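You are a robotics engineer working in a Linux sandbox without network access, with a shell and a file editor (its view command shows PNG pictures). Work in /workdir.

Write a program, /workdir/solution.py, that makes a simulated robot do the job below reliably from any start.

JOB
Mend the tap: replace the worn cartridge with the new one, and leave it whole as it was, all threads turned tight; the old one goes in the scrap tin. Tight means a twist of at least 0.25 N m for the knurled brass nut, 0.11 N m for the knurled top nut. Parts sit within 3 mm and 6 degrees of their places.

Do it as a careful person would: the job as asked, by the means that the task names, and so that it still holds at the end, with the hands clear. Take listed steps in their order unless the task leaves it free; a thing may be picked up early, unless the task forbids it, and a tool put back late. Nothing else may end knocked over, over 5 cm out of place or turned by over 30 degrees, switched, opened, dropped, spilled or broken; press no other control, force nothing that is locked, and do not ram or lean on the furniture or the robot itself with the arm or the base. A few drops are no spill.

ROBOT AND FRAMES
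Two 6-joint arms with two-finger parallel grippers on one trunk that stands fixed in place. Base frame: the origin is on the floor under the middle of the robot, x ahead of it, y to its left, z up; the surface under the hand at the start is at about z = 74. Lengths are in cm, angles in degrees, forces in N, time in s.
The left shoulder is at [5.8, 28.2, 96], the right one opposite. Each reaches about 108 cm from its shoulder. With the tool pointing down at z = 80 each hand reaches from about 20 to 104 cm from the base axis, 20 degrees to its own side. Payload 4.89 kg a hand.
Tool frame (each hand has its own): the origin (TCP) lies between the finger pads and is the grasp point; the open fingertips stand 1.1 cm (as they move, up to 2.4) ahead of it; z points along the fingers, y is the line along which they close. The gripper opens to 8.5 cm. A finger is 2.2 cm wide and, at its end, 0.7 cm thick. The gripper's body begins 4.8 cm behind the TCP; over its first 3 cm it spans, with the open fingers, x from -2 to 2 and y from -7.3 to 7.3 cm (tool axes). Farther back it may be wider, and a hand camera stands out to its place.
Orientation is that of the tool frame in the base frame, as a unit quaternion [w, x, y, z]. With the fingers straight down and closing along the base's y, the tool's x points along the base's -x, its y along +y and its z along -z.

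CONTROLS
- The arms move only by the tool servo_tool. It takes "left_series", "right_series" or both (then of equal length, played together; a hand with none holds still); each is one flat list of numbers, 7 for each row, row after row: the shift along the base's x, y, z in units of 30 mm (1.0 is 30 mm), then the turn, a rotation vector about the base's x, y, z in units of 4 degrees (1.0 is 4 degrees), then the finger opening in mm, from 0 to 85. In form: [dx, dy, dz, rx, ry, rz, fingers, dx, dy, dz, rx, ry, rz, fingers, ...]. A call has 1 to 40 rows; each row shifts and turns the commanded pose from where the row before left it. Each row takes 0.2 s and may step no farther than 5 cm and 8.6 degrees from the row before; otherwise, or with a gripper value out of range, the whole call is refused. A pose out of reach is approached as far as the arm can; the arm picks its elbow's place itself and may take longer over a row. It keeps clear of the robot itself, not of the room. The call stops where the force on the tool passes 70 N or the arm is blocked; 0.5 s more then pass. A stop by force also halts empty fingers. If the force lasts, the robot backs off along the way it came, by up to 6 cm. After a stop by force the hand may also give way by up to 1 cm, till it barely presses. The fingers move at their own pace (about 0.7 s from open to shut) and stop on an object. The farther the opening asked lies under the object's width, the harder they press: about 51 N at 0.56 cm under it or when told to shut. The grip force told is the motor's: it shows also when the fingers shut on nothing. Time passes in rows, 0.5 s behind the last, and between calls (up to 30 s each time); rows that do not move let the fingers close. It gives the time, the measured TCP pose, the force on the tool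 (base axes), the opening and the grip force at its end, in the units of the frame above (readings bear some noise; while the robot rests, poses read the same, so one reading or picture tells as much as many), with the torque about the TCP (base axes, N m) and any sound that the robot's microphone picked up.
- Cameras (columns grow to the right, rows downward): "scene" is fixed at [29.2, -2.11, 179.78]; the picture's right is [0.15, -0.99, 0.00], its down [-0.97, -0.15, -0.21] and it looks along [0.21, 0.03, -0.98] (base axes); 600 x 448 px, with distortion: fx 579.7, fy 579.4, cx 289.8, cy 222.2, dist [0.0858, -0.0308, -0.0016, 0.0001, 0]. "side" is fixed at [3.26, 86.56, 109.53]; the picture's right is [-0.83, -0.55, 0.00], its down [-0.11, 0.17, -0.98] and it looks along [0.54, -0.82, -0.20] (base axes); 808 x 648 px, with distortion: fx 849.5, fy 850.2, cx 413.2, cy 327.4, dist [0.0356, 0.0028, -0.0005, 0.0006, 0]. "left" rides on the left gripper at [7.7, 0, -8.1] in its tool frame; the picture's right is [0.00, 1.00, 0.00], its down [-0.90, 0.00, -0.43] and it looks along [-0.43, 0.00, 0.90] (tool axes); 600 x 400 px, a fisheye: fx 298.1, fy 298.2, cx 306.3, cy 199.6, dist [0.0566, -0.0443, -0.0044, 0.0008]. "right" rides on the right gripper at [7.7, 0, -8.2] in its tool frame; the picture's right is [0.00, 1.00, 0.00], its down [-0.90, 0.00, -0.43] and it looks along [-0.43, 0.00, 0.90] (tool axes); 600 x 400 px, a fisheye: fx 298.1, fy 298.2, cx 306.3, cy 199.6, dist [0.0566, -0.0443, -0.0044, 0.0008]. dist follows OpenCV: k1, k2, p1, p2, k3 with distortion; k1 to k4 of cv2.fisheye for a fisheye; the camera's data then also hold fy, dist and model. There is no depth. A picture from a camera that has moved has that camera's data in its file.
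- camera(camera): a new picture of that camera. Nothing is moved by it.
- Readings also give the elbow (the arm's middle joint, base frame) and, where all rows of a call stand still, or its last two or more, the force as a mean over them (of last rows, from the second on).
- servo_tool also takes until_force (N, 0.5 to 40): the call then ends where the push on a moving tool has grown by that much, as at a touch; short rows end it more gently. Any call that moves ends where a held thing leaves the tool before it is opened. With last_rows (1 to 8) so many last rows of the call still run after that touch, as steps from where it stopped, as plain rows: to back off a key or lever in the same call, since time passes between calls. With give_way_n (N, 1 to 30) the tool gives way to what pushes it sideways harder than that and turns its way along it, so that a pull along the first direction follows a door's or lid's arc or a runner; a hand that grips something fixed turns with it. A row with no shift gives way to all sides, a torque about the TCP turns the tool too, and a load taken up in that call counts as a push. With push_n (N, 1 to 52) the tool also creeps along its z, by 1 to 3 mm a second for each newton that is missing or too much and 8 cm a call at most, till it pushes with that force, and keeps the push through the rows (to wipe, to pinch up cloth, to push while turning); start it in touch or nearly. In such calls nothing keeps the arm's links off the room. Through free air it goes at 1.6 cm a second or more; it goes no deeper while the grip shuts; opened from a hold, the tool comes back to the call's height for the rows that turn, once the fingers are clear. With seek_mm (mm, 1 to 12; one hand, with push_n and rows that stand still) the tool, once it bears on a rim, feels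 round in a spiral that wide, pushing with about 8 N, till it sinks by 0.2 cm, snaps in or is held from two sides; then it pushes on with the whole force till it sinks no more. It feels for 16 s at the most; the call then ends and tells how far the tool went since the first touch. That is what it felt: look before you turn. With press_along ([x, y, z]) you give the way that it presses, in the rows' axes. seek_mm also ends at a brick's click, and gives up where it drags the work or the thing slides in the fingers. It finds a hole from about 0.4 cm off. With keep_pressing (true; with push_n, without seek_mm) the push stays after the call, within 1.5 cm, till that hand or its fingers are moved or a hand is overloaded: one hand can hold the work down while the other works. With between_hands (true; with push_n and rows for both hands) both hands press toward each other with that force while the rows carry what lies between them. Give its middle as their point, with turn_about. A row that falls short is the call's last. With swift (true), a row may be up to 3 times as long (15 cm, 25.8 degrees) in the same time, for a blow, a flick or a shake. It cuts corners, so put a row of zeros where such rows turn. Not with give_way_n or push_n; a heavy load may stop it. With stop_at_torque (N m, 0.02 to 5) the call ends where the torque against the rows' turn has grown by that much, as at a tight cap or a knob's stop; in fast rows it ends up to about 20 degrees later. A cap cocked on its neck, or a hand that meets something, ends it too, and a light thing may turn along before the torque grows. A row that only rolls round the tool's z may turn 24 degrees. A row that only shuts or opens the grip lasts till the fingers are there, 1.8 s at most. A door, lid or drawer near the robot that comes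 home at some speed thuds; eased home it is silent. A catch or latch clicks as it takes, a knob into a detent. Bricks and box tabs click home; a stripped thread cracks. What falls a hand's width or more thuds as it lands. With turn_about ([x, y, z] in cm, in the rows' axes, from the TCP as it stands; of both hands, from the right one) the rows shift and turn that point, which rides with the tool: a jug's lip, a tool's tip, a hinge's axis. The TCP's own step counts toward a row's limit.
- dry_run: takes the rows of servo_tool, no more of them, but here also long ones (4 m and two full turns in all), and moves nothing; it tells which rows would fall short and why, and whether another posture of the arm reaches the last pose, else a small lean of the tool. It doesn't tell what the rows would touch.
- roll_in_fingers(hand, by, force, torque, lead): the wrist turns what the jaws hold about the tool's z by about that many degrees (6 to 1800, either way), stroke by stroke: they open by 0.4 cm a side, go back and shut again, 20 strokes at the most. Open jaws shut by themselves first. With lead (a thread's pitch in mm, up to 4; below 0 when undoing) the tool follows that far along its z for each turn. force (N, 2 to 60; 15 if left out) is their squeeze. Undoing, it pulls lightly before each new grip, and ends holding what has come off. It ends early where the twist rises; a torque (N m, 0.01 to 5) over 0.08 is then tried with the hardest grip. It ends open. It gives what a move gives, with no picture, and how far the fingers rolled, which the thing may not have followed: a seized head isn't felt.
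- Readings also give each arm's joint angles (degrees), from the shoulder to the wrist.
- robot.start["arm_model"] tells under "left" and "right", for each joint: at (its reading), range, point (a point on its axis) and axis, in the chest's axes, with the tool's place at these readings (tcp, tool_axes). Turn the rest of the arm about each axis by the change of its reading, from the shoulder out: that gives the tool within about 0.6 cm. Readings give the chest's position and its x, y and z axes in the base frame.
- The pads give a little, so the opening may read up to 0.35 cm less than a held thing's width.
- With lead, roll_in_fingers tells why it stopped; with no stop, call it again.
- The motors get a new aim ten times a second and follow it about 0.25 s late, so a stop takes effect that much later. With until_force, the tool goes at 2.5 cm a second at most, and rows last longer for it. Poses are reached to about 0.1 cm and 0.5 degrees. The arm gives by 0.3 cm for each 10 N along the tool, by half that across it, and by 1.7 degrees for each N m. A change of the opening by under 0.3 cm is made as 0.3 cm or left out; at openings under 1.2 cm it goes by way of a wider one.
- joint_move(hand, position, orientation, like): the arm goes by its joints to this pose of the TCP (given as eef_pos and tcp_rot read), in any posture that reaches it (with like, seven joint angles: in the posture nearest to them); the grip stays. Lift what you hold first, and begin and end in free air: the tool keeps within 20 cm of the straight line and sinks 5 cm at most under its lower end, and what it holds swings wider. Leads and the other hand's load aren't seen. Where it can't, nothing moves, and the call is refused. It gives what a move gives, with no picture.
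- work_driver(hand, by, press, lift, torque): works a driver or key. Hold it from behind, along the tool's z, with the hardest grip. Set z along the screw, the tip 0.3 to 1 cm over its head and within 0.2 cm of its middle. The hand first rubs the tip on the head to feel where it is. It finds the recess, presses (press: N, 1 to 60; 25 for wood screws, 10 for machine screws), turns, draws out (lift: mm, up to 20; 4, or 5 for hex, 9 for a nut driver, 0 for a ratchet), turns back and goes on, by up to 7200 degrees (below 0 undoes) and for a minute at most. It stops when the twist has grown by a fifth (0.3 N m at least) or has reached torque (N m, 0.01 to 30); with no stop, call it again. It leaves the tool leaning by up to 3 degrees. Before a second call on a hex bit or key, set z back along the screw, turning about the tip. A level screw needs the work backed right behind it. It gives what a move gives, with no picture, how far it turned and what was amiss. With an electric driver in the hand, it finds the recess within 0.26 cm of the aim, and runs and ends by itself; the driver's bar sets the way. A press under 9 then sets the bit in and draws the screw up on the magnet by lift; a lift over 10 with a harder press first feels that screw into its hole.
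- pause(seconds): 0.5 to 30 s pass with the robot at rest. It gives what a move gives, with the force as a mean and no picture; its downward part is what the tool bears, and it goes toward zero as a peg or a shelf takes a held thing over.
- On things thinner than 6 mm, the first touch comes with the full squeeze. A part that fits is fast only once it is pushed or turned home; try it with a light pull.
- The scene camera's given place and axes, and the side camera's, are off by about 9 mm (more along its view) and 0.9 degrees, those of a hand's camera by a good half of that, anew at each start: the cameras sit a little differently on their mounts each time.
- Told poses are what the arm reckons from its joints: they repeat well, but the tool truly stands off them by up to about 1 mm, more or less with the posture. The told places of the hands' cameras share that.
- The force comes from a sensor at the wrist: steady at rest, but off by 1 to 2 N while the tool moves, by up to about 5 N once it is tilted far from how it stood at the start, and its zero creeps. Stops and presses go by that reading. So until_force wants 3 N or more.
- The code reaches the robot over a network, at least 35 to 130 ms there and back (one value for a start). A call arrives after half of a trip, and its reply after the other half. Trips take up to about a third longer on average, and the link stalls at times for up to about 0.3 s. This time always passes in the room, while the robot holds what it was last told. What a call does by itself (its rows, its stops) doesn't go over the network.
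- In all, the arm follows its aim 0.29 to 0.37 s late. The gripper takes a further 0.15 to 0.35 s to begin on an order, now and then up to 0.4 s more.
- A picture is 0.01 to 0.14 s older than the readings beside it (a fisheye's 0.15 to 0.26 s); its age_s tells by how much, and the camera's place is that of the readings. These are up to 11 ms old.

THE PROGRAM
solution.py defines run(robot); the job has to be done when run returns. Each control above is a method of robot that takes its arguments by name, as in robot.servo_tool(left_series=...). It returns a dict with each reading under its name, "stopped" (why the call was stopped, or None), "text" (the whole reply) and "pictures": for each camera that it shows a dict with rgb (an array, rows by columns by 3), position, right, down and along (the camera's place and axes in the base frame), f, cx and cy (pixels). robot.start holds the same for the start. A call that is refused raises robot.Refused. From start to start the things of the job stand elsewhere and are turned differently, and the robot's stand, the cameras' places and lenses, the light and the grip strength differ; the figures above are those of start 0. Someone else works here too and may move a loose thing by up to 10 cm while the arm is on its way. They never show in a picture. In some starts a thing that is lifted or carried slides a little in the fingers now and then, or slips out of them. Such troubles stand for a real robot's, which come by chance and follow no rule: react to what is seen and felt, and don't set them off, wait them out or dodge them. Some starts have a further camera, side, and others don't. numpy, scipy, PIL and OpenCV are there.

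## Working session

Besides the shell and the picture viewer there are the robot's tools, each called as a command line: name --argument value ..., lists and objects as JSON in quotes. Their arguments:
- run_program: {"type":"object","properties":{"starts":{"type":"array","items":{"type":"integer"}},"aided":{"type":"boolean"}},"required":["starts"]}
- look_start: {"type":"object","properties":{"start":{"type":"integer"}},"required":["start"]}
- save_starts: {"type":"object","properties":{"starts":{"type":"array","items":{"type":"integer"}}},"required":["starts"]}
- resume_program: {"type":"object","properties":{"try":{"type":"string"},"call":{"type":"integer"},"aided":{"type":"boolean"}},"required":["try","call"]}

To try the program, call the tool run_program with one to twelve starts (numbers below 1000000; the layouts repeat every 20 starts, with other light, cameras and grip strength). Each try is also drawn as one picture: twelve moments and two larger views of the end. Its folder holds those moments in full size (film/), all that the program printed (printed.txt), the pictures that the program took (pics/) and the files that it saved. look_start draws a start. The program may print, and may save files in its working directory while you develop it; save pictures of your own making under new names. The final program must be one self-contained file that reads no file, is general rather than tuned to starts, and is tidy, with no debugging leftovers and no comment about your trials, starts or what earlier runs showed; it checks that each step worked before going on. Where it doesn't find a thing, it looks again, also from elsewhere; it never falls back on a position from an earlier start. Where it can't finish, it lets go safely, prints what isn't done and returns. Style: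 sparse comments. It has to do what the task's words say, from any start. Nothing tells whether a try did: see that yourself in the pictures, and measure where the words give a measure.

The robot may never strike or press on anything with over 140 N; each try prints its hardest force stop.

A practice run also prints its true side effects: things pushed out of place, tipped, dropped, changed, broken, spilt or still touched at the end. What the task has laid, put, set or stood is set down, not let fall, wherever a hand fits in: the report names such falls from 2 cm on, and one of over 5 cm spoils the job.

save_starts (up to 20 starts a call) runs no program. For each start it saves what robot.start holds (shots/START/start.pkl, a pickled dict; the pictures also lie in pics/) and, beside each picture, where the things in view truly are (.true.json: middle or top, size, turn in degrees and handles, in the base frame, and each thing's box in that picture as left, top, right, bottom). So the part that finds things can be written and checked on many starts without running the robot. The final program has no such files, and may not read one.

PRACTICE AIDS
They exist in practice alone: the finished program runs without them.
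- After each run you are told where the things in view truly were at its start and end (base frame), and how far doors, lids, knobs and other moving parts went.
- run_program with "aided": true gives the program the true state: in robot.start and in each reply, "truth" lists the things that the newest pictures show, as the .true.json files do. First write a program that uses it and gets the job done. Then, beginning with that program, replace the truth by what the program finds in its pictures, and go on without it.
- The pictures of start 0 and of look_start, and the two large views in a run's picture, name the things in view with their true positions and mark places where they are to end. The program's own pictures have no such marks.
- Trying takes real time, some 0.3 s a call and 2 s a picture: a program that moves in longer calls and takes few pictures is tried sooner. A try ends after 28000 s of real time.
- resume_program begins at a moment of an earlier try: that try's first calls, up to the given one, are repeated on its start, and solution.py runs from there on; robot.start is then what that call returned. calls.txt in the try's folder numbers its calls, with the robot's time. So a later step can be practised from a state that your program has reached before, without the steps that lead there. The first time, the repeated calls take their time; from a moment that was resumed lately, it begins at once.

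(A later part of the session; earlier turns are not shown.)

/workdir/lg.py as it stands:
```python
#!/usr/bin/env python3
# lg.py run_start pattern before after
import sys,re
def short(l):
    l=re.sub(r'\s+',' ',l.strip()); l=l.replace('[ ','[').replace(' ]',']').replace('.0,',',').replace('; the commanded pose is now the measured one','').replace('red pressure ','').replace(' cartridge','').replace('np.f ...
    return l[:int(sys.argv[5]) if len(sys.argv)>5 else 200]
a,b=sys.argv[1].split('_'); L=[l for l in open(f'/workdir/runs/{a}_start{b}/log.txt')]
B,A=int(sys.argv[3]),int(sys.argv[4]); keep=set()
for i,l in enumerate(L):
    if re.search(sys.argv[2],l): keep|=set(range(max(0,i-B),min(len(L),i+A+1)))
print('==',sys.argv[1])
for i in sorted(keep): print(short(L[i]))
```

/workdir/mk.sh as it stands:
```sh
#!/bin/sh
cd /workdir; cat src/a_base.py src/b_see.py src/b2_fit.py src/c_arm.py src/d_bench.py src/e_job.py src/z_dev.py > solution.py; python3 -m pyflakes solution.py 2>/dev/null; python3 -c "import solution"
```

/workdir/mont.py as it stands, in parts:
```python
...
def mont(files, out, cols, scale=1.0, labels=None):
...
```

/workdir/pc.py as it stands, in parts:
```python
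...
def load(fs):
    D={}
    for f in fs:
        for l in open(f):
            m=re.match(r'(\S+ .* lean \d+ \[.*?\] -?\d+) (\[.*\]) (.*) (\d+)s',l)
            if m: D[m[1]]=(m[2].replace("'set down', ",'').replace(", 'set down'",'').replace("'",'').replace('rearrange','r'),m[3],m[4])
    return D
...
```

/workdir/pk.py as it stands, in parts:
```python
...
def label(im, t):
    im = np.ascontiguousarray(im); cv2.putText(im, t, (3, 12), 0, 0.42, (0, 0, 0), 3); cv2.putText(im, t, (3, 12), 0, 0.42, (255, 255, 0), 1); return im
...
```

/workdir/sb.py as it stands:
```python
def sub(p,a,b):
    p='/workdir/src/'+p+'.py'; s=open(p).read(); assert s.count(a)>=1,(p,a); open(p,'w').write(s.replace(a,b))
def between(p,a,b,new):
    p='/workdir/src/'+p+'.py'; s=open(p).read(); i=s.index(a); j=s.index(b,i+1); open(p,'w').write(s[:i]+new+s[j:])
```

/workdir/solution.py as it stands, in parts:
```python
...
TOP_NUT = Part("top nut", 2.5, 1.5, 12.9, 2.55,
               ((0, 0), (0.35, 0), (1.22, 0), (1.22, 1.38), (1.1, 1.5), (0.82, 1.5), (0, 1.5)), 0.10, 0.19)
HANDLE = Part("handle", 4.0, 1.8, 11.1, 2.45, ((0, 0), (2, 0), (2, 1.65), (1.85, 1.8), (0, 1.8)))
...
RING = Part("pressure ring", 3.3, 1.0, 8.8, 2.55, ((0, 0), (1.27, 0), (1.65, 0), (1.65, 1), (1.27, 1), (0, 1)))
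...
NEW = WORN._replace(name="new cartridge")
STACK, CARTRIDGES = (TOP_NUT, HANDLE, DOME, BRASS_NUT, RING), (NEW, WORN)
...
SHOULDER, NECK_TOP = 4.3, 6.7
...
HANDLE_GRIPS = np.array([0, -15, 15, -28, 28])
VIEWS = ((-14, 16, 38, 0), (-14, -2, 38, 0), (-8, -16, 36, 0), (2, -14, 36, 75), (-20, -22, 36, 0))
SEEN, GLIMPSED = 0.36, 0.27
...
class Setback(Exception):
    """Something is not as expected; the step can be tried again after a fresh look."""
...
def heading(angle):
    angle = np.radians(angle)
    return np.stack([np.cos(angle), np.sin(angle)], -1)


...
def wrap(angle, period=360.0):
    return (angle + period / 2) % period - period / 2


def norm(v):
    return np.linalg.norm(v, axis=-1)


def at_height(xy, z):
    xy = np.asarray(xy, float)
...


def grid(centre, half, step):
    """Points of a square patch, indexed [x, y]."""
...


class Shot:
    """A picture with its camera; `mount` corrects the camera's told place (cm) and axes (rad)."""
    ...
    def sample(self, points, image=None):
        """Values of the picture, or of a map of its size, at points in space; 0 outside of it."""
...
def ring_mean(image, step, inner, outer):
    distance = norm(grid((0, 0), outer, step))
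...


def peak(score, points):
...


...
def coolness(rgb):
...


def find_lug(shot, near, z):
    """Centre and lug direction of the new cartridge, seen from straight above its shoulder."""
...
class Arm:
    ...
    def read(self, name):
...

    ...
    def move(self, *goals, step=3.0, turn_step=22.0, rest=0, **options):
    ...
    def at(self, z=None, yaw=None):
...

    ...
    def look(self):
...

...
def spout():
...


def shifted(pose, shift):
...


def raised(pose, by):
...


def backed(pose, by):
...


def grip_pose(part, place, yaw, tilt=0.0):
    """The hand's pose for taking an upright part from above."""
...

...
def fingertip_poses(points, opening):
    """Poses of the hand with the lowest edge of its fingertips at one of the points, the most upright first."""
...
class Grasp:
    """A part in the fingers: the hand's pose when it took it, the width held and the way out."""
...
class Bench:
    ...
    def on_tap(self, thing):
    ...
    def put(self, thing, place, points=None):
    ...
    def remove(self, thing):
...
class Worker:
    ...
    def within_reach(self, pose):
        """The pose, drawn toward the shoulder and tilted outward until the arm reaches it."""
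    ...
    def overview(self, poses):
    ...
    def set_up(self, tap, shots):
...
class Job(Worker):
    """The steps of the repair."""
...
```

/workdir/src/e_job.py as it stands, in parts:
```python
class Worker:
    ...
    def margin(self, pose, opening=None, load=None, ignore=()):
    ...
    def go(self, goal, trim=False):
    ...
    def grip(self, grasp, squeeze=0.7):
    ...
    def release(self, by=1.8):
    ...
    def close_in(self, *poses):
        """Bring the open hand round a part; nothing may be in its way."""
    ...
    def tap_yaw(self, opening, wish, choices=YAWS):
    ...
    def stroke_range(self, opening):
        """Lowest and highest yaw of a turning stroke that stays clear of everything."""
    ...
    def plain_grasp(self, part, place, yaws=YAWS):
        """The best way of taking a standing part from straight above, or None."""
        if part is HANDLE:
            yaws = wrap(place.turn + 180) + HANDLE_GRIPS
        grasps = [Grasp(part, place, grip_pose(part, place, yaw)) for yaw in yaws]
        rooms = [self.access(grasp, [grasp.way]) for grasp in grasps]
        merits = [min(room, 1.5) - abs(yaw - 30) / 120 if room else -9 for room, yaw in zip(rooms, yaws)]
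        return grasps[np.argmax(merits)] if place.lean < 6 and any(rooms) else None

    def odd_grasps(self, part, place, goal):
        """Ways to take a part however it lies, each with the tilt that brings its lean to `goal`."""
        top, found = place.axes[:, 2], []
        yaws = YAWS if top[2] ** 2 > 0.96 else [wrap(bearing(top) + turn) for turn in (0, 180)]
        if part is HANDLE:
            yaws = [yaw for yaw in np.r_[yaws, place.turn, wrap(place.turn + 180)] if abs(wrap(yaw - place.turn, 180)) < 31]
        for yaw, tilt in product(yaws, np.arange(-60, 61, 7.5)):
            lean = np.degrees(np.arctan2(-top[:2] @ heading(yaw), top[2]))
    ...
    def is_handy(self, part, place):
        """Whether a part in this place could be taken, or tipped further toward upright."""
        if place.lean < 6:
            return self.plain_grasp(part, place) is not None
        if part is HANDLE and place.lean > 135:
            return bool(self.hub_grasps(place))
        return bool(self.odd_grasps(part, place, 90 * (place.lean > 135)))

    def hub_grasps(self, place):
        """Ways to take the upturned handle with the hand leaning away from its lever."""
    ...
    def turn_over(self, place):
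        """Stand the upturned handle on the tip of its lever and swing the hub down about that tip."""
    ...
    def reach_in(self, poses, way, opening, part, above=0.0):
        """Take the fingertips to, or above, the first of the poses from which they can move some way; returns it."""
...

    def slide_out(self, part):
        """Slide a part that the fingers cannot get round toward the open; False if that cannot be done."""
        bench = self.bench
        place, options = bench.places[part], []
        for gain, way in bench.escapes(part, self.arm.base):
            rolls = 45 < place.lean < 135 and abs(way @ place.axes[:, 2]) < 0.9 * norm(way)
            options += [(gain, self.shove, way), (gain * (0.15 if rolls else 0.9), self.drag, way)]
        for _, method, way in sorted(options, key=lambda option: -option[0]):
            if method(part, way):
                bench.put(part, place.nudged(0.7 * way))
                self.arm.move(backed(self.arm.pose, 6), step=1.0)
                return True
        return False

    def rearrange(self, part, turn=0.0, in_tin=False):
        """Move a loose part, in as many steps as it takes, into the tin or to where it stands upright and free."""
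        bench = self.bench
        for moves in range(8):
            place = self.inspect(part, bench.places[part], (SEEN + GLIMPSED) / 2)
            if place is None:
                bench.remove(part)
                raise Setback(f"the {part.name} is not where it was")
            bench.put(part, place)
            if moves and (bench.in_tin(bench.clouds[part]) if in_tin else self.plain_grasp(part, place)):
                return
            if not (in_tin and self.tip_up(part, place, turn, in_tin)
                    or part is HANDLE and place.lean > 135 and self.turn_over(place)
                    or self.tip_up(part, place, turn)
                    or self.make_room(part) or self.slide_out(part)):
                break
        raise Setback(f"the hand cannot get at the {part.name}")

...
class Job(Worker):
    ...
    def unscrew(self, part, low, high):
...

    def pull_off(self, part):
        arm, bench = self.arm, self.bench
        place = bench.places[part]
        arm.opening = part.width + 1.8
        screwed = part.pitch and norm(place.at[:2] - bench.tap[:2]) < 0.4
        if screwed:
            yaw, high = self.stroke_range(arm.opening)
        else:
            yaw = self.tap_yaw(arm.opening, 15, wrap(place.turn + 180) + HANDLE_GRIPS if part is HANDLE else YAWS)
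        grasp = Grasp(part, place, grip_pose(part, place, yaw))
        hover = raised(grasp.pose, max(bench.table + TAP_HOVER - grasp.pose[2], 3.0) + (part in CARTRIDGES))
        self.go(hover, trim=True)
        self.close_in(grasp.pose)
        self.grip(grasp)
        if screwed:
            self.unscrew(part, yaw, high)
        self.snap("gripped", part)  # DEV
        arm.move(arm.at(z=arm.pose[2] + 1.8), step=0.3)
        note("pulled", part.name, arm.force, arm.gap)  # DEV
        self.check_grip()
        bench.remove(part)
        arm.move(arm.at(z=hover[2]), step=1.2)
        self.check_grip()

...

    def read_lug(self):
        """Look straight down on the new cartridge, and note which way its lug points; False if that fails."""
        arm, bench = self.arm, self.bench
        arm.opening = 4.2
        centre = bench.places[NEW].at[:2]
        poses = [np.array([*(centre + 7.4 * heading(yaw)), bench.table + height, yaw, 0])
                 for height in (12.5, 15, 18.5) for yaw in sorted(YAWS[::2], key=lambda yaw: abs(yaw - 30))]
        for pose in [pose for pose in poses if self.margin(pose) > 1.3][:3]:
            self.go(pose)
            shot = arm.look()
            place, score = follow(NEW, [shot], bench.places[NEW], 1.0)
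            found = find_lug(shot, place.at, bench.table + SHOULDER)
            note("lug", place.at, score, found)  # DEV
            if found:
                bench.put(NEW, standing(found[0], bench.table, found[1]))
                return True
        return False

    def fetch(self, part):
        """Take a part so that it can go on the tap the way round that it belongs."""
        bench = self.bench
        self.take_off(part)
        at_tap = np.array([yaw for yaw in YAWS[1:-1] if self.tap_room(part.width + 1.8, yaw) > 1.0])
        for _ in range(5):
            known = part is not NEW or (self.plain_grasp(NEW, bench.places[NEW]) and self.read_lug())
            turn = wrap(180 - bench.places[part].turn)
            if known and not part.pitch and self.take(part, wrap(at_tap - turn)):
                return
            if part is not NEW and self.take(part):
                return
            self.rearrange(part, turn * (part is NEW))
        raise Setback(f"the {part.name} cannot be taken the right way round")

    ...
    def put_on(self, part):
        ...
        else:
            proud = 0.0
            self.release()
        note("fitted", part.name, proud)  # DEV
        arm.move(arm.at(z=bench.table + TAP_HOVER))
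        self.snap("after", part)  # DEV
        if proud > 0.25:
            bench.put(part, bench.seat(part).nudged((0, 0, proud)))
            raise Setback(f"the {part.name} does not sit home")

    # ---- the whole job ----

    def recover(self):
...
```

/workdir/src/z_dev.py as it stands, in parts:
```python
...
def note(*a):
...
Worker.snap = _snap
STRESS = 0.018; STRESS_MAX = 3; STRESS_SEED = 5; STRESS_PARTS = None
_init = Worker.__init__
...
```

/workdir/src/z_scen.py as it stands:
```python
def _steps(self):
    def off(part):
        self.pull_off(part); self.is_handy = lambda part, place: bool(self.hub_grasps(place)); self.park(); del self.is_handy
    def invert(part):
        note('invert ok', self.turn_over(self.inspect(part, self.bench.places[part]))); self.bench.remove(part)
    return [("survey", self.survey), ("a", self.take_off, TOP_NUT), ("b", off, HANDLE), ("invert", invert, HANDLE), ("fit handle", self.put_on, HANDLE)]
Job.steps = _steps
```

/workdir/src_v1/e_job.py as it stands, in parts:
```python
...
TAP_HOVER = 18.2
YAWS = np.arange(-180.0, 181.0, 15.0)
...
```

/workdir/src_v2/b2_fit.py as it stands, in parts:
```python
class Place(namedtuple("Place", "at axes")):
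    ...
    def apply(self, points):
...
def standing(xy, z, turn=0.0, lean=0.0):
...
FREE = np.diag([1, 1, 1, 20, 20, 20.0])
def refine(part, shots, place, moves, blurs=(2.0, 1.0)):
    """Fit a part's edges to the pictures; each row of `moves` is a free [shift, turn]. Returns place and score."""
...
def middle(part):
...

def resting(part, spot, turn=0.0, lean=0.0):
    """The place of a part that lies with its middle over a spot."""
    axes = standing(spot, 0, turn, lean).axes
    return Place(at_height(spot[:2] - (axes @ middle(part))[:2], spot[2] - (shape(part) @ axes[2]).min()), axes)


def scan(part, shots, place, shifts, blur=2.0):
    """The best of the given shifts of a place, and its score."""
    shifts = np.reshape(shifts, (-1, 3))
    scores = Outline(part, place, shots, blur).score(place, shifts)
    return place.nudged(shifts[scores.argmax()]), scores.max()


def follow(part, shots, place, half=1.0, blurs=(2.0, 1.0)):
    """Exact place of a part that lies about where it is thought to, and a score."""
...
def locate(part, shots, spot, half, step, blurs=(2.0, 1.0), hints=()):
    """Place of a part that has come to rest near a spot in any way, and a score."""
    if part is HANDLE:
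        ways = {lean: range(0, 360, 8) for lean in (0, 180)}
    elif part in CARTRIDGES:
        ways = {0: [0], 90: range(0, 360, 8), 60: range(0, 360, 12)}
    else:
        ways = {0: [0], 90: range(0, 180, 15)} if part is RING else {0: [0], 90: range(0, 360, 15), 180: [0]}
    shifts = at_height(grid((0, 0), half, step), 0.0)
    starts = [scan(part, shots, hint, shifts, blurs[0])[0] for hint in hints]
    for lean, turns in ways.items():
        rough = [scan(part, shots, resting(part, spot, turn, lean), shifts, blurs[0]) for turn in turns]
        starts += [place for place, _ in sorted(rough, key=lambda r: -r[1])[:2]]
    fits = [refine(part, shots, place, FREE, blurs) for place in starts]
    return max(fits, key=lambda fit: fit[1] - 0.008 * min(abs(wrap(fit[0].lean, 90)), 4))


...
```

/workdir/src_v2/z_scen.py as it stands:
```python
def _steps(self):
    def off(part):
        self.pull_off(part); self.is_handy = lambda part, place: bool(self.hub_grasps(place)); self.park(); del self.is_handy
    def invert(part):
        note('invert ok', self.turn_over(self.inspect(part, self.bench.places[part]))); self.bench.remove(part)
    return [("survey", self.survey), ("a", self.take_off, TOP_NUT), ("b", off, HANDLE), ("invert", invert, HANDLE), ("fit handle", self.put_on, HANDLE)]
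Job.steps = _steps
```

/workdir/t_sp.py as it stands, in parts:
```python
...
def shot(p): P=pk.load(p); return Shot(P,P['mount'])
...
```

```bash
cd /workdir && cat > t_st.py <<'E'
import sys, numpy as np, cv2, pk
from solution import *
def rect(P, centre, z, half=2.4, step=0.012):
    s=Shot(P,P['mount']); g=grid(centre,half,step)
    return np.clip(s.sample(at_height(g,z)),0,255).astype(np.uint8)[::-1,::-1]
ims=[]
for a in sys.argv[1:]:
    name,x,y,z=a.split(',')
    P=pk.load(name); im=np.ascontiguousarray(rect(P,(float(x),float(y)),float(z),1.6,0.008)); n=len(im)
    for k in (0.25,0.375,0.5,0.625,0.75):
        cv2.line(im,(int(k*n),0),(int(k*n),n),(0,255,0),1); cv2.line(im,(0,int(k*n)),(n,int(k*n)),(0,255,0),1)
    ims.append(pk.label(im,P['file'].split('start')[1]))
pk.mont(ims,3)
E
python3 t_st.py 030_302/113,69.44,19.28,80.66 030_302/116,82.94,7.93,92.8 030_302/117,82.9,8,85.2 030_302/124,82.9,8,85.2 030_302/131,82.9,8,85.2 030_302/154,82.9,8,85.2
```

```text
(no output)
```

View /workdir/v/m.png

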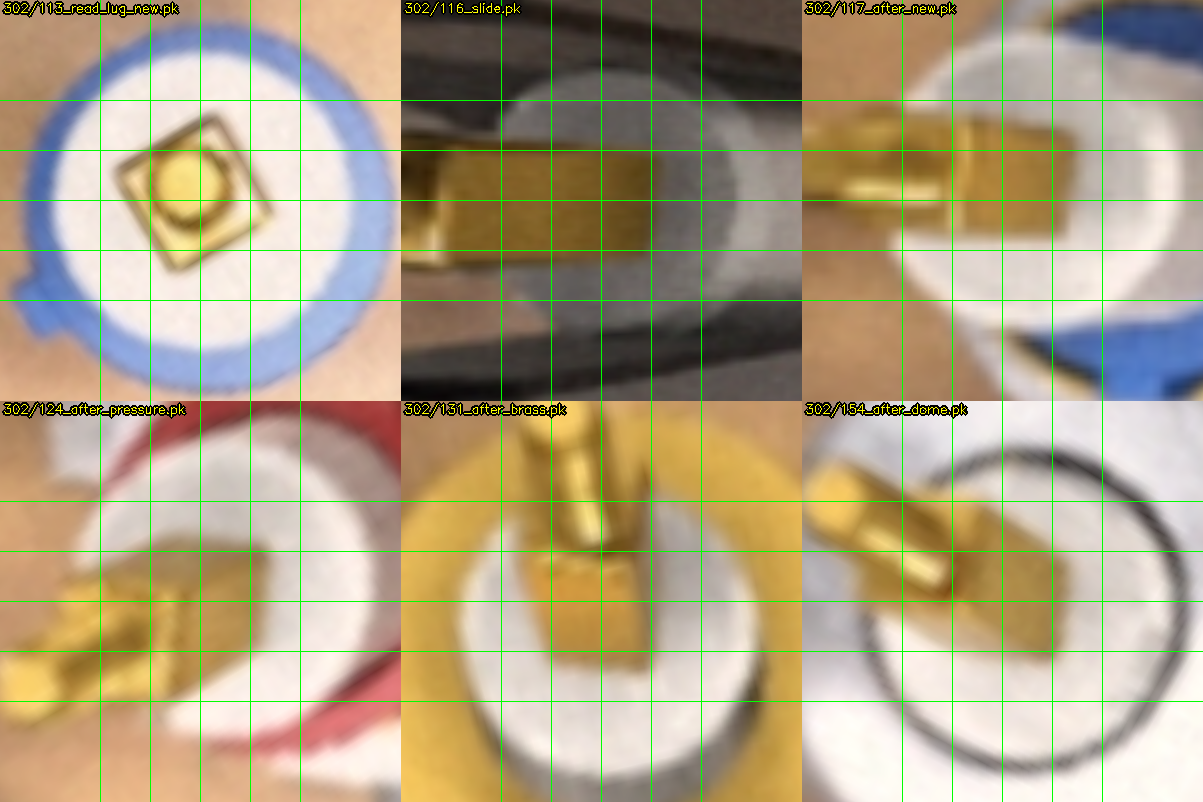

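```bash
cd /workdir && python3 lg.py 030_303 'ease|slide |fitted' 0 0 150; sed -n '1,57p;88,96p;168,175p' src/b_see.py; ls runs/*/*read_lug*.pk | wc -l
```

```text
== 030_303
[457.4] pic 068_slide [82.94 8.01 93.06 -165.07 0.04]
[457.4] slide new -0.03 0.35
[461.7] ease new 0 0 0 -0.21
[483.5] fitted new -0.01
[518.6] pic 075_slide [82.96 7.98 92.02 15.17 0.02]
[518.6] slide pressure ring -0.05 0.57
[524.2] ease pressure ring 0 0 0 0.00
[525.5] fitted pressure ring 0.00
[555.3] pic 082_slide [82.98 7.97 92.04 120. 0.55]
[555.3] slide brass nut -0.04 0.50
[560.6] ease brass nut 0 0 0 -0.02
[663.0] fitted brass nut 0.10
[690.2] pic 089_slide [82.92 7.96 92.05 15.4 -0.24]
[690.2] slide dome 0.00 0.54
[695.9] ease dome 0 0 0 0.15
[718.6] fitted dome 0.02
[746.7] pic 096_slide [82.99 8. 92.08 14.95 -0.2]
[746.7] slide handle 0.10 0.43
[751.2] ease handle 0 0 0 0.03
[752.5] fitted handle 0.00
[881.6] pic 119_slide [82.93 7.91 92.03 120. 0.26] top nut(82.9, 8, 90.4, 111, 0)
[881.6] slide top nut -0.09 0.54
[885.3] ease top nut 0 0 0 0.01
[992.4] fitted top nut 0.00


def hsv(rgb):
    rgb = np.asarray(rgb, np.float32)
    return np.moveaxis(cv2.cvtColor(rgb.reshape(1, -1, 3), cv2.COLOR_RGB2HSV).reshape(rgb.shape), -1, 0)


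def tint(rgb, hue, width):
    """Saturation of the pixels whose hue lies near the given one."""
    h, s, v = hsv(rgb)
    return np.clip(2.5 * (1 - np.abs(wrap(h - hue)) / width), 0, 1) * s * v / (v + 15)


def redness(rgb):
    return tint(rgb, 352, 26)


def blueness(rgb):
    return tint(rgb, 220, 32)


def chroma(rgb):
    return np.ptp(np.asarray(rgb, np.float32), axis=-1)


def ring_mean(image, step, inner, outer):
    distance = norm(grid((0, 0), outer, step))
    kernel = ((distance >= inner) & (distance <= outer)).astype(np.float32)
    return cv2.filter2D(image.astype(np.float32), -1, kernel / kernel.sum(), borderType=cv2.BORDER_CONSTANT)


def peak(score, points):
    best = np.unravel_index(np.argmax(score), score.shape)
    return points[best], float(score[best])


def fit_circle(shot, image, centre, z, radius):
    """Centre of a level disc that stands out in `image`, and the share of its edge that is seen."""
    spokes = heading(np.arange(0, 360, 6.0))
    centre, share = np.array(centre[:2], float), 0.0
    for search in (0.35, 0.18):
        radii = radius + np.linspace(-search, search, 41)
        profile = shot.sample(at_height(centre + spokes[:, None] * radii[:, None], z), image)
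        best = ndimage.gaussian_filter1d(profile, 0.9 / search, axis=1, order=1, mode="nearest").argmin(1)
        edge = centre + spokes * radii[best, None]
        fit = least_squares(lambda v: np.append(norm(edge - v[:2]) - v[2], v[2] - radius), [*centre, radius],
                            loss="cauchy", f_scale=0.03)
        centre = fit.x[:2]
        share = np.mean((np.abs(fit.fun[:-1]) < 0.07) & (best % 40 > 0))
    return centre, share


def badge_score(view, step):
    red, blue = redness(view), blueness(view)
    both = np.sqrt(np.maximum(ring_mean(red, step, 0, 0.85) * ring_mean(blue, step, 0, 0.85), 0))
    return both - 0.5 * ring_mean(red + blue, step, 1.1, 1.7)

    errors = norm(misfit(fit.x)[:-6].reshape(-1, 2))
    return (fit.x[:6], fit.x[6:]) if np.sum(errors < 1.5) >= 6 else None


def brassiness(rgb):
    r, g, b = np.moveaxis(np.asarray(rgb, np.float32), -1, 0)
    return np.clip((2 * g - r - b) / (r + g + b + 30) * 5, 0, 1) * (r > 0.95 * g)


    return peak(views[-2] * views[-3:].mean(0), points)[0]


def coolness(rgb):
    r, _, b = np.moveaxis(np.asarray(rgb, np.float32), -1, 0)
    return (b - r) / (b + r + 40)


149
```

```bash
cd /workdir && cat > t_st2.py <<'E'
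import sys, glob, re, numpy as np, cv2, pk
from solution import *
def stem_turn(shot, near, z):
    warm = -coolness(shot.rgb)
    points = grid(near, 1.0, 0.02)
    view = shot.sample(at_height(points, z), warm)
    centre = peak(ring_mean(view, 0.02, 0, 0.55) - ring_mean(view, 0.02, 0.7, 0.85), points)[0]
    points = grid(centre, 0.8, 0.02)
    gx, gy = np.gradient(ndimage.gaussian_filter(shot.sample(at_height(points, z), warm), 2))
    off = points - centre
    outward = np.maximum(-(gx * off[..., 0] + gy * off[..., 1]), 0) * (norm(off) < 0.8) * (norm(off) > 0.38)
    total = np.sum(outward**2 * np.exp(4j * np.arctan2(gy, gx)))
    return np.degrees(np.angle(total)) / 4, abs(total) / np.sum(outward**2), centre
if __name__=='__main__':
  E=[]; ims=[]
  for f in sorted(glob.glob('runs/*/*read_lug*.pk')):
    P=pk.load(f)
    T=[t for t in P.get('truth') or [] if t['name']=='new cartridge']
    if not T or 'mount' not in P: continue
    t=T[0]; s=Shot(P,P['mount'])
    if t['tilt']>2 if t.get('tilt') else False: continue
    found=find_lug(s,np.array(t['centre'][:2]),t['centre'][2]-4.6+SHOULDER)
    a,q,c=stem_turn(s,np.array(t['centre'][:2]),t['centre'][2]-4.6+7.6)
    e=wrap(a-t['yaw'],90); el=wrap(found[1]-t['yaw'],90) if found else np.nan
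    E.append((e,el,q))
    if abs(e)>1.5 or q<0.5: print(f,round(e,1),round(el,1),round(q,2),P['pose'][2]); ims.append(pk.label(np.clip(s.sample(at_height(grid(t['centre'],2.2,0.022),t['centre'][2]+3)),0,255).astype(np.uint8),f[5:18]))
  E=np.array(E); print(len(E),np.nanmean(E,0),np.nanstd(E,0),np.nanmax(abs(E),0),E[:,2].min())
  if ims: pk.mont(ims[:24],6)
E
python3 t_st2.py
```

```text
runs/013_start21/041_read_lug.pk -12.1 0.2 0.39 86.5
runs/014_start10/046_read_lug.pk 0.6 -0.6 0.48 86.4
runs/014_start5/063_read_lug.pk -1.0 0.6 0.3 86.38
runs/014_start5/064_read_lug.pk 0.5 0.3 0.37 86.39
runs/014_start6/052_read_lug.pk 1.1 0.5 0.47 86.48
runs/014_start7/059_read_lug.pk -0.0 -0.3 0.47 86.51
runs/014_start8/045_read_lug.pk -1.8 -0.7 0.52 86.52
runs/019_start16/065_read_lug_new.pk 0.8 nan 0.48 86.4
runs/019_start16/066_read_lug_new.pk 0.7 nan 0.5 86.41
runs/019_start16/075_read_lug_new.pk 2.1 nan 0.51 86.38
runs/019_start16/076_read_lug_new.pk 1.6 nan 0.5 86.41
runs/019_start16/077_read_lug_new.pk -2.5 nan 0.46 86.41
runs/019_start16/086_read_lug_new.pk 2.0 nan 0.53 86.42
runs/019_start16/087_read_lug_new.pk -3.2 nan 0.5 86.42
runs/019_start16/106_read_lug_new.pk -2.5 nan 0.42 86.46
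runs/019_start16/125_read_lug_new.pk -0.4 -2.2 0.45 86.41
runs/019_start6/051_read_lug_new.pk -2.0 -0.5 0.48 86.47
runs/025_start111/051_read_lug_new.pk -0.8 -0.5 0.46 86.46
runs/025_start111/061_read_lug_new.pk 0.7 0.6 0.49 86.39
runs/025_start117/057_read_lug_new.pk 0.4 -0.1 0.35 86.55
runs/025_start121/062_read_lug_new.pk -3.6 -0.2 0.33 86.55
runs/026_start148/051_read_lug_new.pk 10.5 0.7 0.17 86.49
runs/026_start156/085_read_lug_new.pk 18.8 0.4 0.21 86.48
runs/026_start158/057_read_lug_new.pk 0.8 -0.6 0.39 86.35
132 [-0.    0.09  0.54] [2.33 0.57 0.07] [18.84  2.17  0.63] 0.17261195323565443
```

View /workdir/v/m.png

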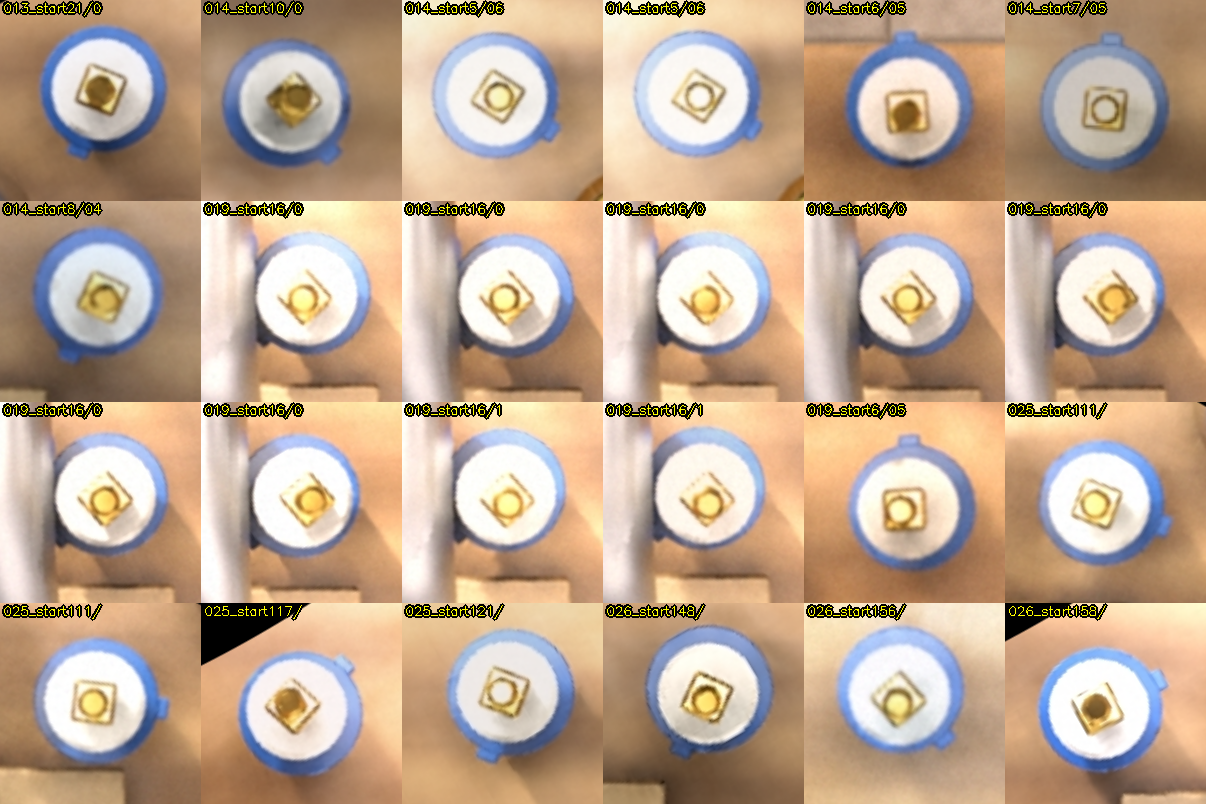

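```bash
cd /workdir && cp -r src src_v3 && cat > ed7.py <<'E'
from sb import sub, between
J='src/e_job.py'; F='src/b2_fit.py'
sub(J,'''    def pull_off(self, part):
        arm, bench = self.arm, self.bench
        place = bench.places[part]
        arm.opening = part.width + 1.8
        screwed = part.pitch and norm(place.at[:2] - bench.tap[:2]) < 0.4
        if screwed:
            yaw, high = self.stroke_range(arm.opening)
        else:
            yaw = self.tap_yaw(arm.opening, 15, wrap(place.turn + 180) + HANDLE_GRIPS if part is HANDLE else YAWS)
        grasp = Grasp(part, place, grip_pose(part, place, yaw))
        hover = raised(grasp.pose, max(bench.table + TAP_HOVER - grasp.pose[2], 3.0) + (part in CARTRIDGES))
        self.go(hover, trim=True)
        self.close_in(grasp.pose)
        self.grip(grasp)
        if screwed:
            self.unscrew(part, yaw, high)
''','''    def seize(self, part, yaw=None):
        """Grip a part that is on the tap; returns the pose above it in which it would be clear."""
        place, self.arm.opening = self.bench.places[part], part.width + 1.8
        if yaw is None:
            yaw = self.tap_yaw(self.arm.opening, 15, wrap(place.turn + 180) + HANDLE_GRIPS if part is HANDLE else YAWS)
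        grasp = Grasp(part, place, grip_pose(part, place, yaw))
        hover = raised(grasp.pose, max(self.bench.table + TAP_HOVER - grasp.pose[2], 3.0) + (part in CARTRIDGES))
        self.go(hover, trim=True)
        self.close_in(grasp.pose)
        self.grip(grasp)
        return hover

    def pull_off(self, part):
        arm, bench = self.arm, self.bench
        screwed = part.pitch and norm(bench.places[part].at[:2] - bench.tap[:2]) < 0.4
        low, high = self.stroke_range(part.width + 1.8) if screwed else (None, None)
        hover = self.seize(part, low)
        if screwed:
            self.unscrew(part, low, high)
''')
between(J,'    def read_lug(self):','    def fetch(self, part):','''    def read_turn(self, part):
        """Look straight down on the new cartridge or the handle; returns its place with the way it points, or None."""
        arm, known = self.arm, self.bench.places[part]
        arm.opening = 4.2
        top = known.apply(middle(part) * [1, 0, 0] + [0, 0, part.height])
        poses = [np.array([*(top + at_height(7.4 * heading(yaw), height)), yaw, 0])
                 for height in (3.2, 5.7, 9.2) for yaw in sorted(YAWS[::2], key=lambda yaw: abs(yaw - 30))]
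        for pose in [pose for pose in poses if self.margin(pose) > 1.3][:3]:
            self.go(pose)
            shot = arm.look()
            place, score = follow(part, [shot], known, 0.2 if self.bench.on_tap(part) else 1.0)
            note("turn", part.name, place.at, place.turn, score, part is NEW and find_lug(shot, place.at, known.at[2] + SHOULDER))  # DEV
            if part is HANDLE and score > SEEN:
                return place
            if part is NEW and (lug := find_lug(shot, place.at, known.at[2] + SHOULDER)):
                return standing(lug[0], known.at[2], lug[1])
        return None

    def square_up(self, part):
        """Turn a fitted part within its play till it points along the spout."""
        for _ in range(3):
            place = self.read_turn(part)
            if place is None or abs(wrap(180 - place.turn)) < 2.2:
                return
            hover = self.seize(part)
            self.arm.move(self.arm.at(yaw=hover[3] + np.clip(wrap(180 - place.turn), -6, 6)), rest=2)
            self.release()
            self.arm.move(self.arm.at(z=hover[2]))

''')
sub(J,'''            known = part is not NEW or (self.plain_grasp(NEW, bench.places[NEW]) and self.read_lug())
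''','''            known = bench.places[part]
            if part is NEW and (known := self.plain_grasp(NEW, known) and self.read_turn(NEW)):
                bench.put(NEW, known)
''')
sub(J,'''            raise Setback(f"the {part.name} does not sit home")
''','''            raise Setback(f"the {part.name} does not sit home")
        if part in (NEW, HANDLE):
            self.square_up(part)
''')
# handle on its edge
sub(F,'''def resting(part, spot, turn=0.0, lean=0.0):
    """The place of a part that lies with its middle over a spot."""
    axes = standing(spot, 0, turn, lean).axes
''','''def resting(part, spot, turn=0.0, lean=0.0, spin=0.0):
    """The place of a part that lies with its middle over a spot."""
    axes = standing(spot, 0, turn, lean).axes @ standing(spot, 0, spin).axes
''')
between(F,'''    if part is HANDLE:
        ways = {lean''','''    fits = [refine(part, shots, place, FREE, blurs)''','''    if part is HANDLE:
        ways = [(range(0, 360, 8), *way) for way in ((0, 0), (180, 0), (90, 97), (90, -97))]
    elif part in CARTRIDGES:
        ways = [([0], 0), (range(0, 360, 8), 90), (range(0, 360, 12), 60)]
    elif part is RING:
        ways = [([0], 0), (range(0, 180, 15), 90)]
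    else:
        ways = [([0], 0), (range(0, 360, 15), 90), ([0], 180)]
    shifts = at_height(grid((0, 0), half, step), 0.0)
    starts = [scan(part, shots, hint, shifts, blurs[0])[0] for hint in hints]
    for turns, *way in ways:
        rough = [scan(part, shots, resting(part, spot, turn, *way), shifts, blurs[0]) for turn in turns]
        starts += [place for place, _ in sorted(rough, key=lambda r: -r[1])[:2]]
''')
sub(F,'''def scan(part, shots''','''def on_edge(part, place):
    return part is HANDLE and abs(place.axes[2, 1]) > 0.8


def scan(part, shots''')
sub(J,'''        if part is HANDLE and place.lean > 135:
            return bool(self.hub_grasps(place))
        return bool(self.odd_grasps(part, place, 90 * (place.lean > 135)))
''','''        if part is HANDLE and place.lean > 135:
            return bool(self.hub_grasps(place))
        return on_edge(part, place) or bool(self.odd_grasps(part, place, 90 * (place.lean > 135)))
''')
sub(J,'''    def slide_out(self, part):''','''    def topple(self, place):
        """Push the handle from its edge over onto its underside; False if there is no room for that."""
        way = -3.6 * place.axes[:, 2] * [1, 1, 0]
        flat = resting(HANDLE, at_height(place.apply(middle(HANDLE)) + 0.7 * way, self.bench.table), place.turn)
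        poses = fingertip_poses([place.apply([0, 0, HANDLE.height + 1.5]) + [0, 0, 1.0]], 0.0)
        if self.plain_grasp(HANDLE, flat) is None or (pose := self.reach_in(poses, way, 0.0, HANDLE)) is None:
            return False
        note("topple", place.at, place.axes[:, 2], pose, way)  # DEV
        self.arm.move(shifted(pose, way), step=0.4, until_force=10)
        self.arm.move(backed(self.arm.pose, 6), step=1.0)
        self.bench.put(HANDLE, flat)
        return True

    def slide_out(self, part):''')
sub(J,'''                    or part is HANDLE and place.lean > 135 and self.turn_over(place)
''','''                    or part is HANDLE and place.lean > 135 and self.turn_over(place)
                    or on_edge(part, place) and self.topple(place)
''')
E
cat sb.py; python3 ed7.py && sed -i 's/^STRESS = 0.018/STRESS = 0.0/' src/z_dev.py && ./mk.sh && cat > t_e.py <<'E'
import pk, time
from solution import *
for s in (97,-97): p=resting(HANDLE,np.array([0,0,0.]),0,90,s); print(p.at,p.apply([8.5,0,1]),p.axes[:,2])
Ps=[pk.load('030_305/%03d'%n) for n in (36,37,38,39)]
shots=[Shot(P,P['mount']) for P in Ps]
t=time.time(); p,s=locate(HANDLE,shots,np.array([75.84,26.29,73.92]),1.8,0.2); print(p.at,p.axes[:,2],p.turn,p.lean,s,on_edge(HANDLE,p),time.time()-t)
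Ps=[pk.load('030_305/%03d'%n) for n in (33,34,35)]
shots=[Shot(P,P['mount']) for P in Ps]
t=time.time(); p,s=locate(HANDLE,shots,np.array([74.91,25.64,73.92]),2.4,0.3,(1.2,)); print(p.at,p.axes[:,2],p.turn,p.lean,s,on_edge(HANDLE,p),time.time()-t)
E
python3 t_e.py
```

```text
def sub(p,a,b):
    p='/workdir/src/'+p+'.py'; s=open(p).read(); assert s.count(a)>=1,(p,a); open(p,'w').write(s.replace(a,b))
def between(p,a,b,new):
    p='/workdir/src/'+p+'.py'; s=open(p).read(); i=s.index(a); j=s.index(b,i+1); open(p,'w').write(s[:i]+new+s[j:])Traceback (most recent call last):
  File "/workdir/ed7.py", line 3, in <module>
    sub(J,'''    def pull_off(self, part):
    ~~~^^^^^^^^^^^^^^^^^^^^^^^^^^^^^^^^^^^
            arm, bench = self.arm, self.bench
            ^^^^^^^^^^^^^^^^^^^^^^^^^^^^^^^^^
    ...<32 lines>...
                self.unscrew(part, low, high)
                ^^^^^^^^^^^^^^^^^^^^^^^^^^^^^
    ''')
    ^^^^
  File "/workdir/sb.py", line 2, in sub
    p='/workdir/src/'+p+'.py'; s=open(p).read(); assert s.count(a)>=1,(p,a); open(p,'w').write(s.replace(a,b))
                                 ~~~~^^^
FileNotFoundError: [Errno 2] No such file or directory: '/workdir/src/src/e_job.py.py'
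python3.13: can't open file '/workdir/t_e.py': [Errno 2] No such file or directory
```

```bash
cd /workdir && diff -rq src src_v3; sed -i "s#^J='src/e_job.py'; F='src/b2_fit.py'#J='e_job'; F='b2_fit'#" ed7.py && python3 ed7.py && sed -i 's/^STRESS = 0.018/STRESS = 0.0/' src/z_dev.py && ./mk.sh; cat > t_e.py <<'E'
import pk, time
from solution import *
for s in (97,-97): p=resting(HANDLE,np.array([0,0,0.]),0,90,s); print(p.at,p.apply([8.5,0,1]),p.axes[:,2])
Ps=[pk.load('030_305/%03d'%n) for n in (36,37,38,39)]
shots=[Shot(P,P['mount']) for P in Ps]
t=time.time(); p,s=locate(HANDLE,shots,np.array([75.84,26.29,73.92]),1.8,0.2); print(p.at,p.axes[:,2],p.turn,p.lean,s,on_edge(HANDLE,p),time.time()-t)
Ps=[pk.load('030_305/%03d'%n) for n in (33,34,35)]
shots=[Shot(P,P['mount']) for P in Ps]
t=time.time(); p,s=locate(HANDLE,shots,np.array([74.91,25.64,73.92]),2.4,0.3,(1.2,)); print(p.at,p.axes[:,2],p.turn,p.lean,s,on_edge(HANDLE,p),time.time()-t)
E
python3 t_e.py; grep -n '^STRESS' src/z_dev.py
```

```text
[ 0.9  -2.48  1.99] [-0.1   5.96  0.96] [-1.  0.  0.]
[0.9  2.48 1.99] [-0.1  -5.96  0.96] [-1.  0.  0.]
[73.75 25.41 75.96] [ 0.71 -0.7  -0.03] 45.654931735574685 91.49121439484867 0.46236842820231294 True 3.5499324798583984
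[74.6  23.76 75.89] [-0.67  0.74  0.  ] 42.40903012522356 89.76717211311788 0.43407939345308494 True 1.8757758140563965
35:STRESS = 0.0; STRESS_MAX = 3; STRESS_SEED = 5; STRESS_PARTS = None
```

```bash
cd /workdir && grep -n ' 18[5-9]\.\| 19[0-3]\.' runs/030_start305/calls.txt | cut -c1-150; head -3 runs/030_start305/calls.txt | cut -c1-200; python3 lg.py 030_305 'set down|cartridge \[' 0 0; ls runs/030_start305 | sed -n '1,36p' | tr '\n' ' '
```

```text
127:127 185.1 s servo_tool
128:128 187.7 s servo_tool
129:129 189.0 s servo_tool
130:130 192.0 s servo_tool
131:131 192.0 s camera
1 1.2 s servo_tool
2 3.0 s servo_tool
3 4.9 s servo_tool
== 030_305
[24.6] [92.84 -1.47 74.] 0.30
[44.7] [92.66 -0.94 74.] 0.36
[54.6] [92.67 -0.94 73.92] 0.36
[159.4] set down top nut [75.41 17.89 76.47 60. 0.] 0.02
000_find_tap.pk 001_find_tap.pk 002_overview.pk 003_overview.pk 004_overview.pk 005_overview.pk 006_overview.pk 007_survey.pk 008_survey.pk 009_survey.pk 010_survey.pk 011_survey.pk 012_survey.pk 013_survey.pk 014_survey.pk 015_overview.pk 016_overview.pk 017_overview.pk 018_stroke_top.pk 019_stroke_top.pk 020_stroke_top.pk 021_stroke_top.pk 022_stroke_top.pk 023_stroke_top.pk 024_stroke_top.pk 025_stroke_top.pk 026_stroke_top.pk 027_gripped_top.pk 028_carried_top.pk 029_overview.pk 030_overview.pk 031_overview.pk 032_gripped_handle.pk 033_overview.pk 034_overview.pk 035_overview.pk 
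```

```bash
cd /workdir && python3 - <<'E'
import pk
P=pk.load('030_305/033'); print(P['side'])
open('src/z_scen.py','w').write(f'''
def _steps(self):
    def restore():
        if {P['side']!r} == 'left': self.arms.reverse()
        self.arm = self.arms[0]; self.arm.mount = np.array({[float(x) for x in P['mount']]})
        tap = np.array([82.91, 7.89, 73.92]); self.arm.move(self.arm.at(z=105))
        self.view_poses = [self.within_reach([*(tap + offset), yaw, 5]) for *offset, yaw in VIEWS]
        self.old_views = self.overview(self.view_poses); self.set_up(tap, self.old_views)
        self.bench.put(TOP_NUT, standing((75.41, 17.89), 73.92)); self.bench.put(HANDLE, standing((74.5, 24.5), 73.92, 45)); self.bench.remove(HANDLE)
    def skew(part, by):
        hover = self.seize(part); self.arm.move(self.arm.at(yaw=hover[3] + by), rest=2); note('skewed', self.arm.read('wrist_torque')); self.release(); self.arm.move(self.arm.at(z=hover[2]))
        self.square_up(part)
    return [("restore", restore), ("b", self.take_off, HANDLE), ("fit handle", self.put_on, HANDLE)] + [("skew", lambda by=by: skew(HANDLE, by)) for by in (4, -4, 8, -8, 2, -2)]
Job.steps = _steps
''')
E
./mk.sh; cat src/z_scen.py >> solution.py; python3 -c "import solution"
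```

```text
left
```

resume_program --try "030_start305" --call 129 --aided true

```text
start 305: the program crashed; ended at 189 s after 0 calls; force stops 0; side effects: none; picture: runs/031_start305/film.png
truly, at the start (base frame, cm): new cartridge middle [92.8, -0.7, 78.6], turned 143.0 degrees; chrome handle middle [79.8, 8.0, 86.0], turned -90.0 degrees; chrome dome middle [83.0, 8.0, 83.3], turned -90.0 degrees; knurled top nut middle [83.0, 8.0, 87.7], turned -90.0 degrees; scrap tin top [77.0, -9.5, 74.4], turned -90.0 degrees; leaflet middle [86.8, 39.3, 88.3], turned -82.0 degrees; teal mailer left front ear middle [72.1, -30.5, 74.1], turned to -0.0 degrees (shut 90.0, open 0.0)
truly, at the end (base frame, cm): new cartridge middle [92.8, -0.7, 78.6], turned 143.0 degrees; chrome handle middle [76.7, 27.1, 75.5], turned 45.0 degrees; chrome dome middle [83.0, 8.0, 83.3], turned -90.0 degrees; knurled top nut middle [75.5, 18.0, 74.8], turned -31.0 degrees; worn cartridge middle [82.9, 8.0, 83.1], turned -90.0 degrees; scrap tin top [77.0, -9.5, 74.4], turned -90.0 degrees; leaflet middle [86.8, 39.3, 88.3], turned -82.0 degrees; scrap tin middle [77.0, -9.5, 75.4], turned -90.0 degrees; wall lamp plug middle [99.8, 41.2, 112.2], turned -90.0 degrees; teal mailer left inner wall middle [80.6, -23.2, 74.1], turned to 0.0 degrees (shut 90.0, open 0.0)
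truly, parts that move: teal mailer left front ear turns from 90 (shut) to 0 (open) degrees: -0 at the start, -0 to -0 on the way, -0 at the end; teal mailer left inner wall turns from 90 (shut) to 0 (open) degrees: 0 at the start, 0 to 0 on the way, 0 at the end; teal mailer left wall top turns from 90 (shut) to 0 (open) degrees: 0 at the start, 0 to 0 on the way, 0 at the end; teal mailer left outer wall turns from 90 (shut) to 0 (open) degrees: -0 at the start, -0 to -0 on the way, -0 at the end; teal mailer left back ear turns from 90 (shut) to 0 (open) degrees: 0 at the start, 0 to 0 on the way, 0 at the end; teal mailer left lid wing turns from 90 (shut) to 0 (open) degrees: 0 at the start, 0 to 0 on the way, 0 at the end
Traceback (most recent call last):
  File "solution.py", line 1882, in run
    job = Job(robot)
  File "solution.py", line 1932, in _init2
    _init(self, robot); _S['job'] = self; _S['rng'] = np.random.default_rng([STRESS_SEED, int(robot.start['pictures']['scene']['rgb'].sum())]); _S['drops'] = 0
                                                                                              ~~~~~~~~~~~~~~~~~~~~~~~^^^^^^^^^
KeyError: 'scene'
```

```bash
cd /workdir && sed -i "s/int(robot.start\['pictures'\]\['scene'\]\['rgb'\].sum())/int(robot.start['pictures']['scene']['rgb'].sum()) if STRESS else 0/" src/z_dev.py && ./mk.sh; cat src/z_scen.py >> solution.py; python3 -c "import solution"
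```

```text
(no output)
```

resume_program --try "030_start305" --call 129 --aided true

```text
start 305: the program ran to its end; ended at 423 s after 136 calls; force stops 0; side effects: none; picture: runs/032_start305/film.png
truly, at the start (base frame, cm): new cartridge middle [92.8, -0.7, 78.6], turned 143.0 degrees; chrome handle middle [79.8, 8.0, 86.0], turned -90.0 degrees; chrome dome middle [83.0, 8.0, 83.3], turned -90.0 degrees; knurled top nut middle [83.0, 8.0, 87.7], turned -90.0 degrees; scrap tin top [77.0, -9.5, 74.4], turned -90.0 degrees; leaflet middle [86.8, 39.3, 88.3], turned -82.0 degrees; teal mailer left front ear middle [72.1, -30.5, 74.1], turned to -0.0 degrees (shut 90.0, open 0.0)
truly, at the end (base frame, cm): new cartridge middle [92.8, -0.7, 78.6], turned 143.0 degrees; chrome handle middle [79.7, 8.0, 85.8], turned -90.0 degrees; chrome dome middle [83.0, 8.0, 83.3], turned -90.0 degrees; knurled top nut middle [75.5, 18.0, 74.8], turned -31.0 degrees; worn cartridge middle [82.9, 8.0, 83.1], turned -90.0 degrees; scrap tin top [77.0, -9.5, 74.4], turned -90.0 degrees; scrap tin middle [77.0, -9.5, 75.4], turned -90.0 degrees; leaflet middle [86.8, 39.3, 88.3], turned -82.0 degrees; wall lamp plug middle [99.8, 41.2, 112.2], turned -90.0 degrees; teal mailer left inner wall middle [80.6, -23.2, 74.1], turned to 0.0 degrees (shut 90.0, open 0.0); teal mailer left wall top middle [80.6, -26.4, 74.1], turned to 0.0 degrees (shut 90.0, open 0.0); teal mailer left outer wall middle [80.6, -29.7, 74.1], turned to -0.0 degrees (shut 90.0, open 0.0)
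truly, parts that move: teal mailer left front ear turns from 90 (shut) to 0 (open) degrees: -0 at the start, -0 to -0 on the way, -0 at the end; teal mailer left inner wall turns from 90 (shut) to 0 (open) degrees: 0 at the start, 0 to 0 on the way, 0 at the end; teal mailer left wall top turns from 90 (shut) to 0 (open) degrees: 0 at the start, 0 to 0 on the way, 0 at the end; teal mailer left outer wall turns from 90 (shut) to 0 (open) degrees: -0 at the start, -0 to -0 on the way, -0 at the end; teal mailer left back ear turns from 90 (shut) to 0 (open) degrees: 0 at the start, 0 to 0 on the way, 0 at the end; teal mailer left lid wing turns from 90 (shut) to 0 (open) degrees: 0 at the start, 0 to 0 on the way, 0 at the end
The tap is mended.
```

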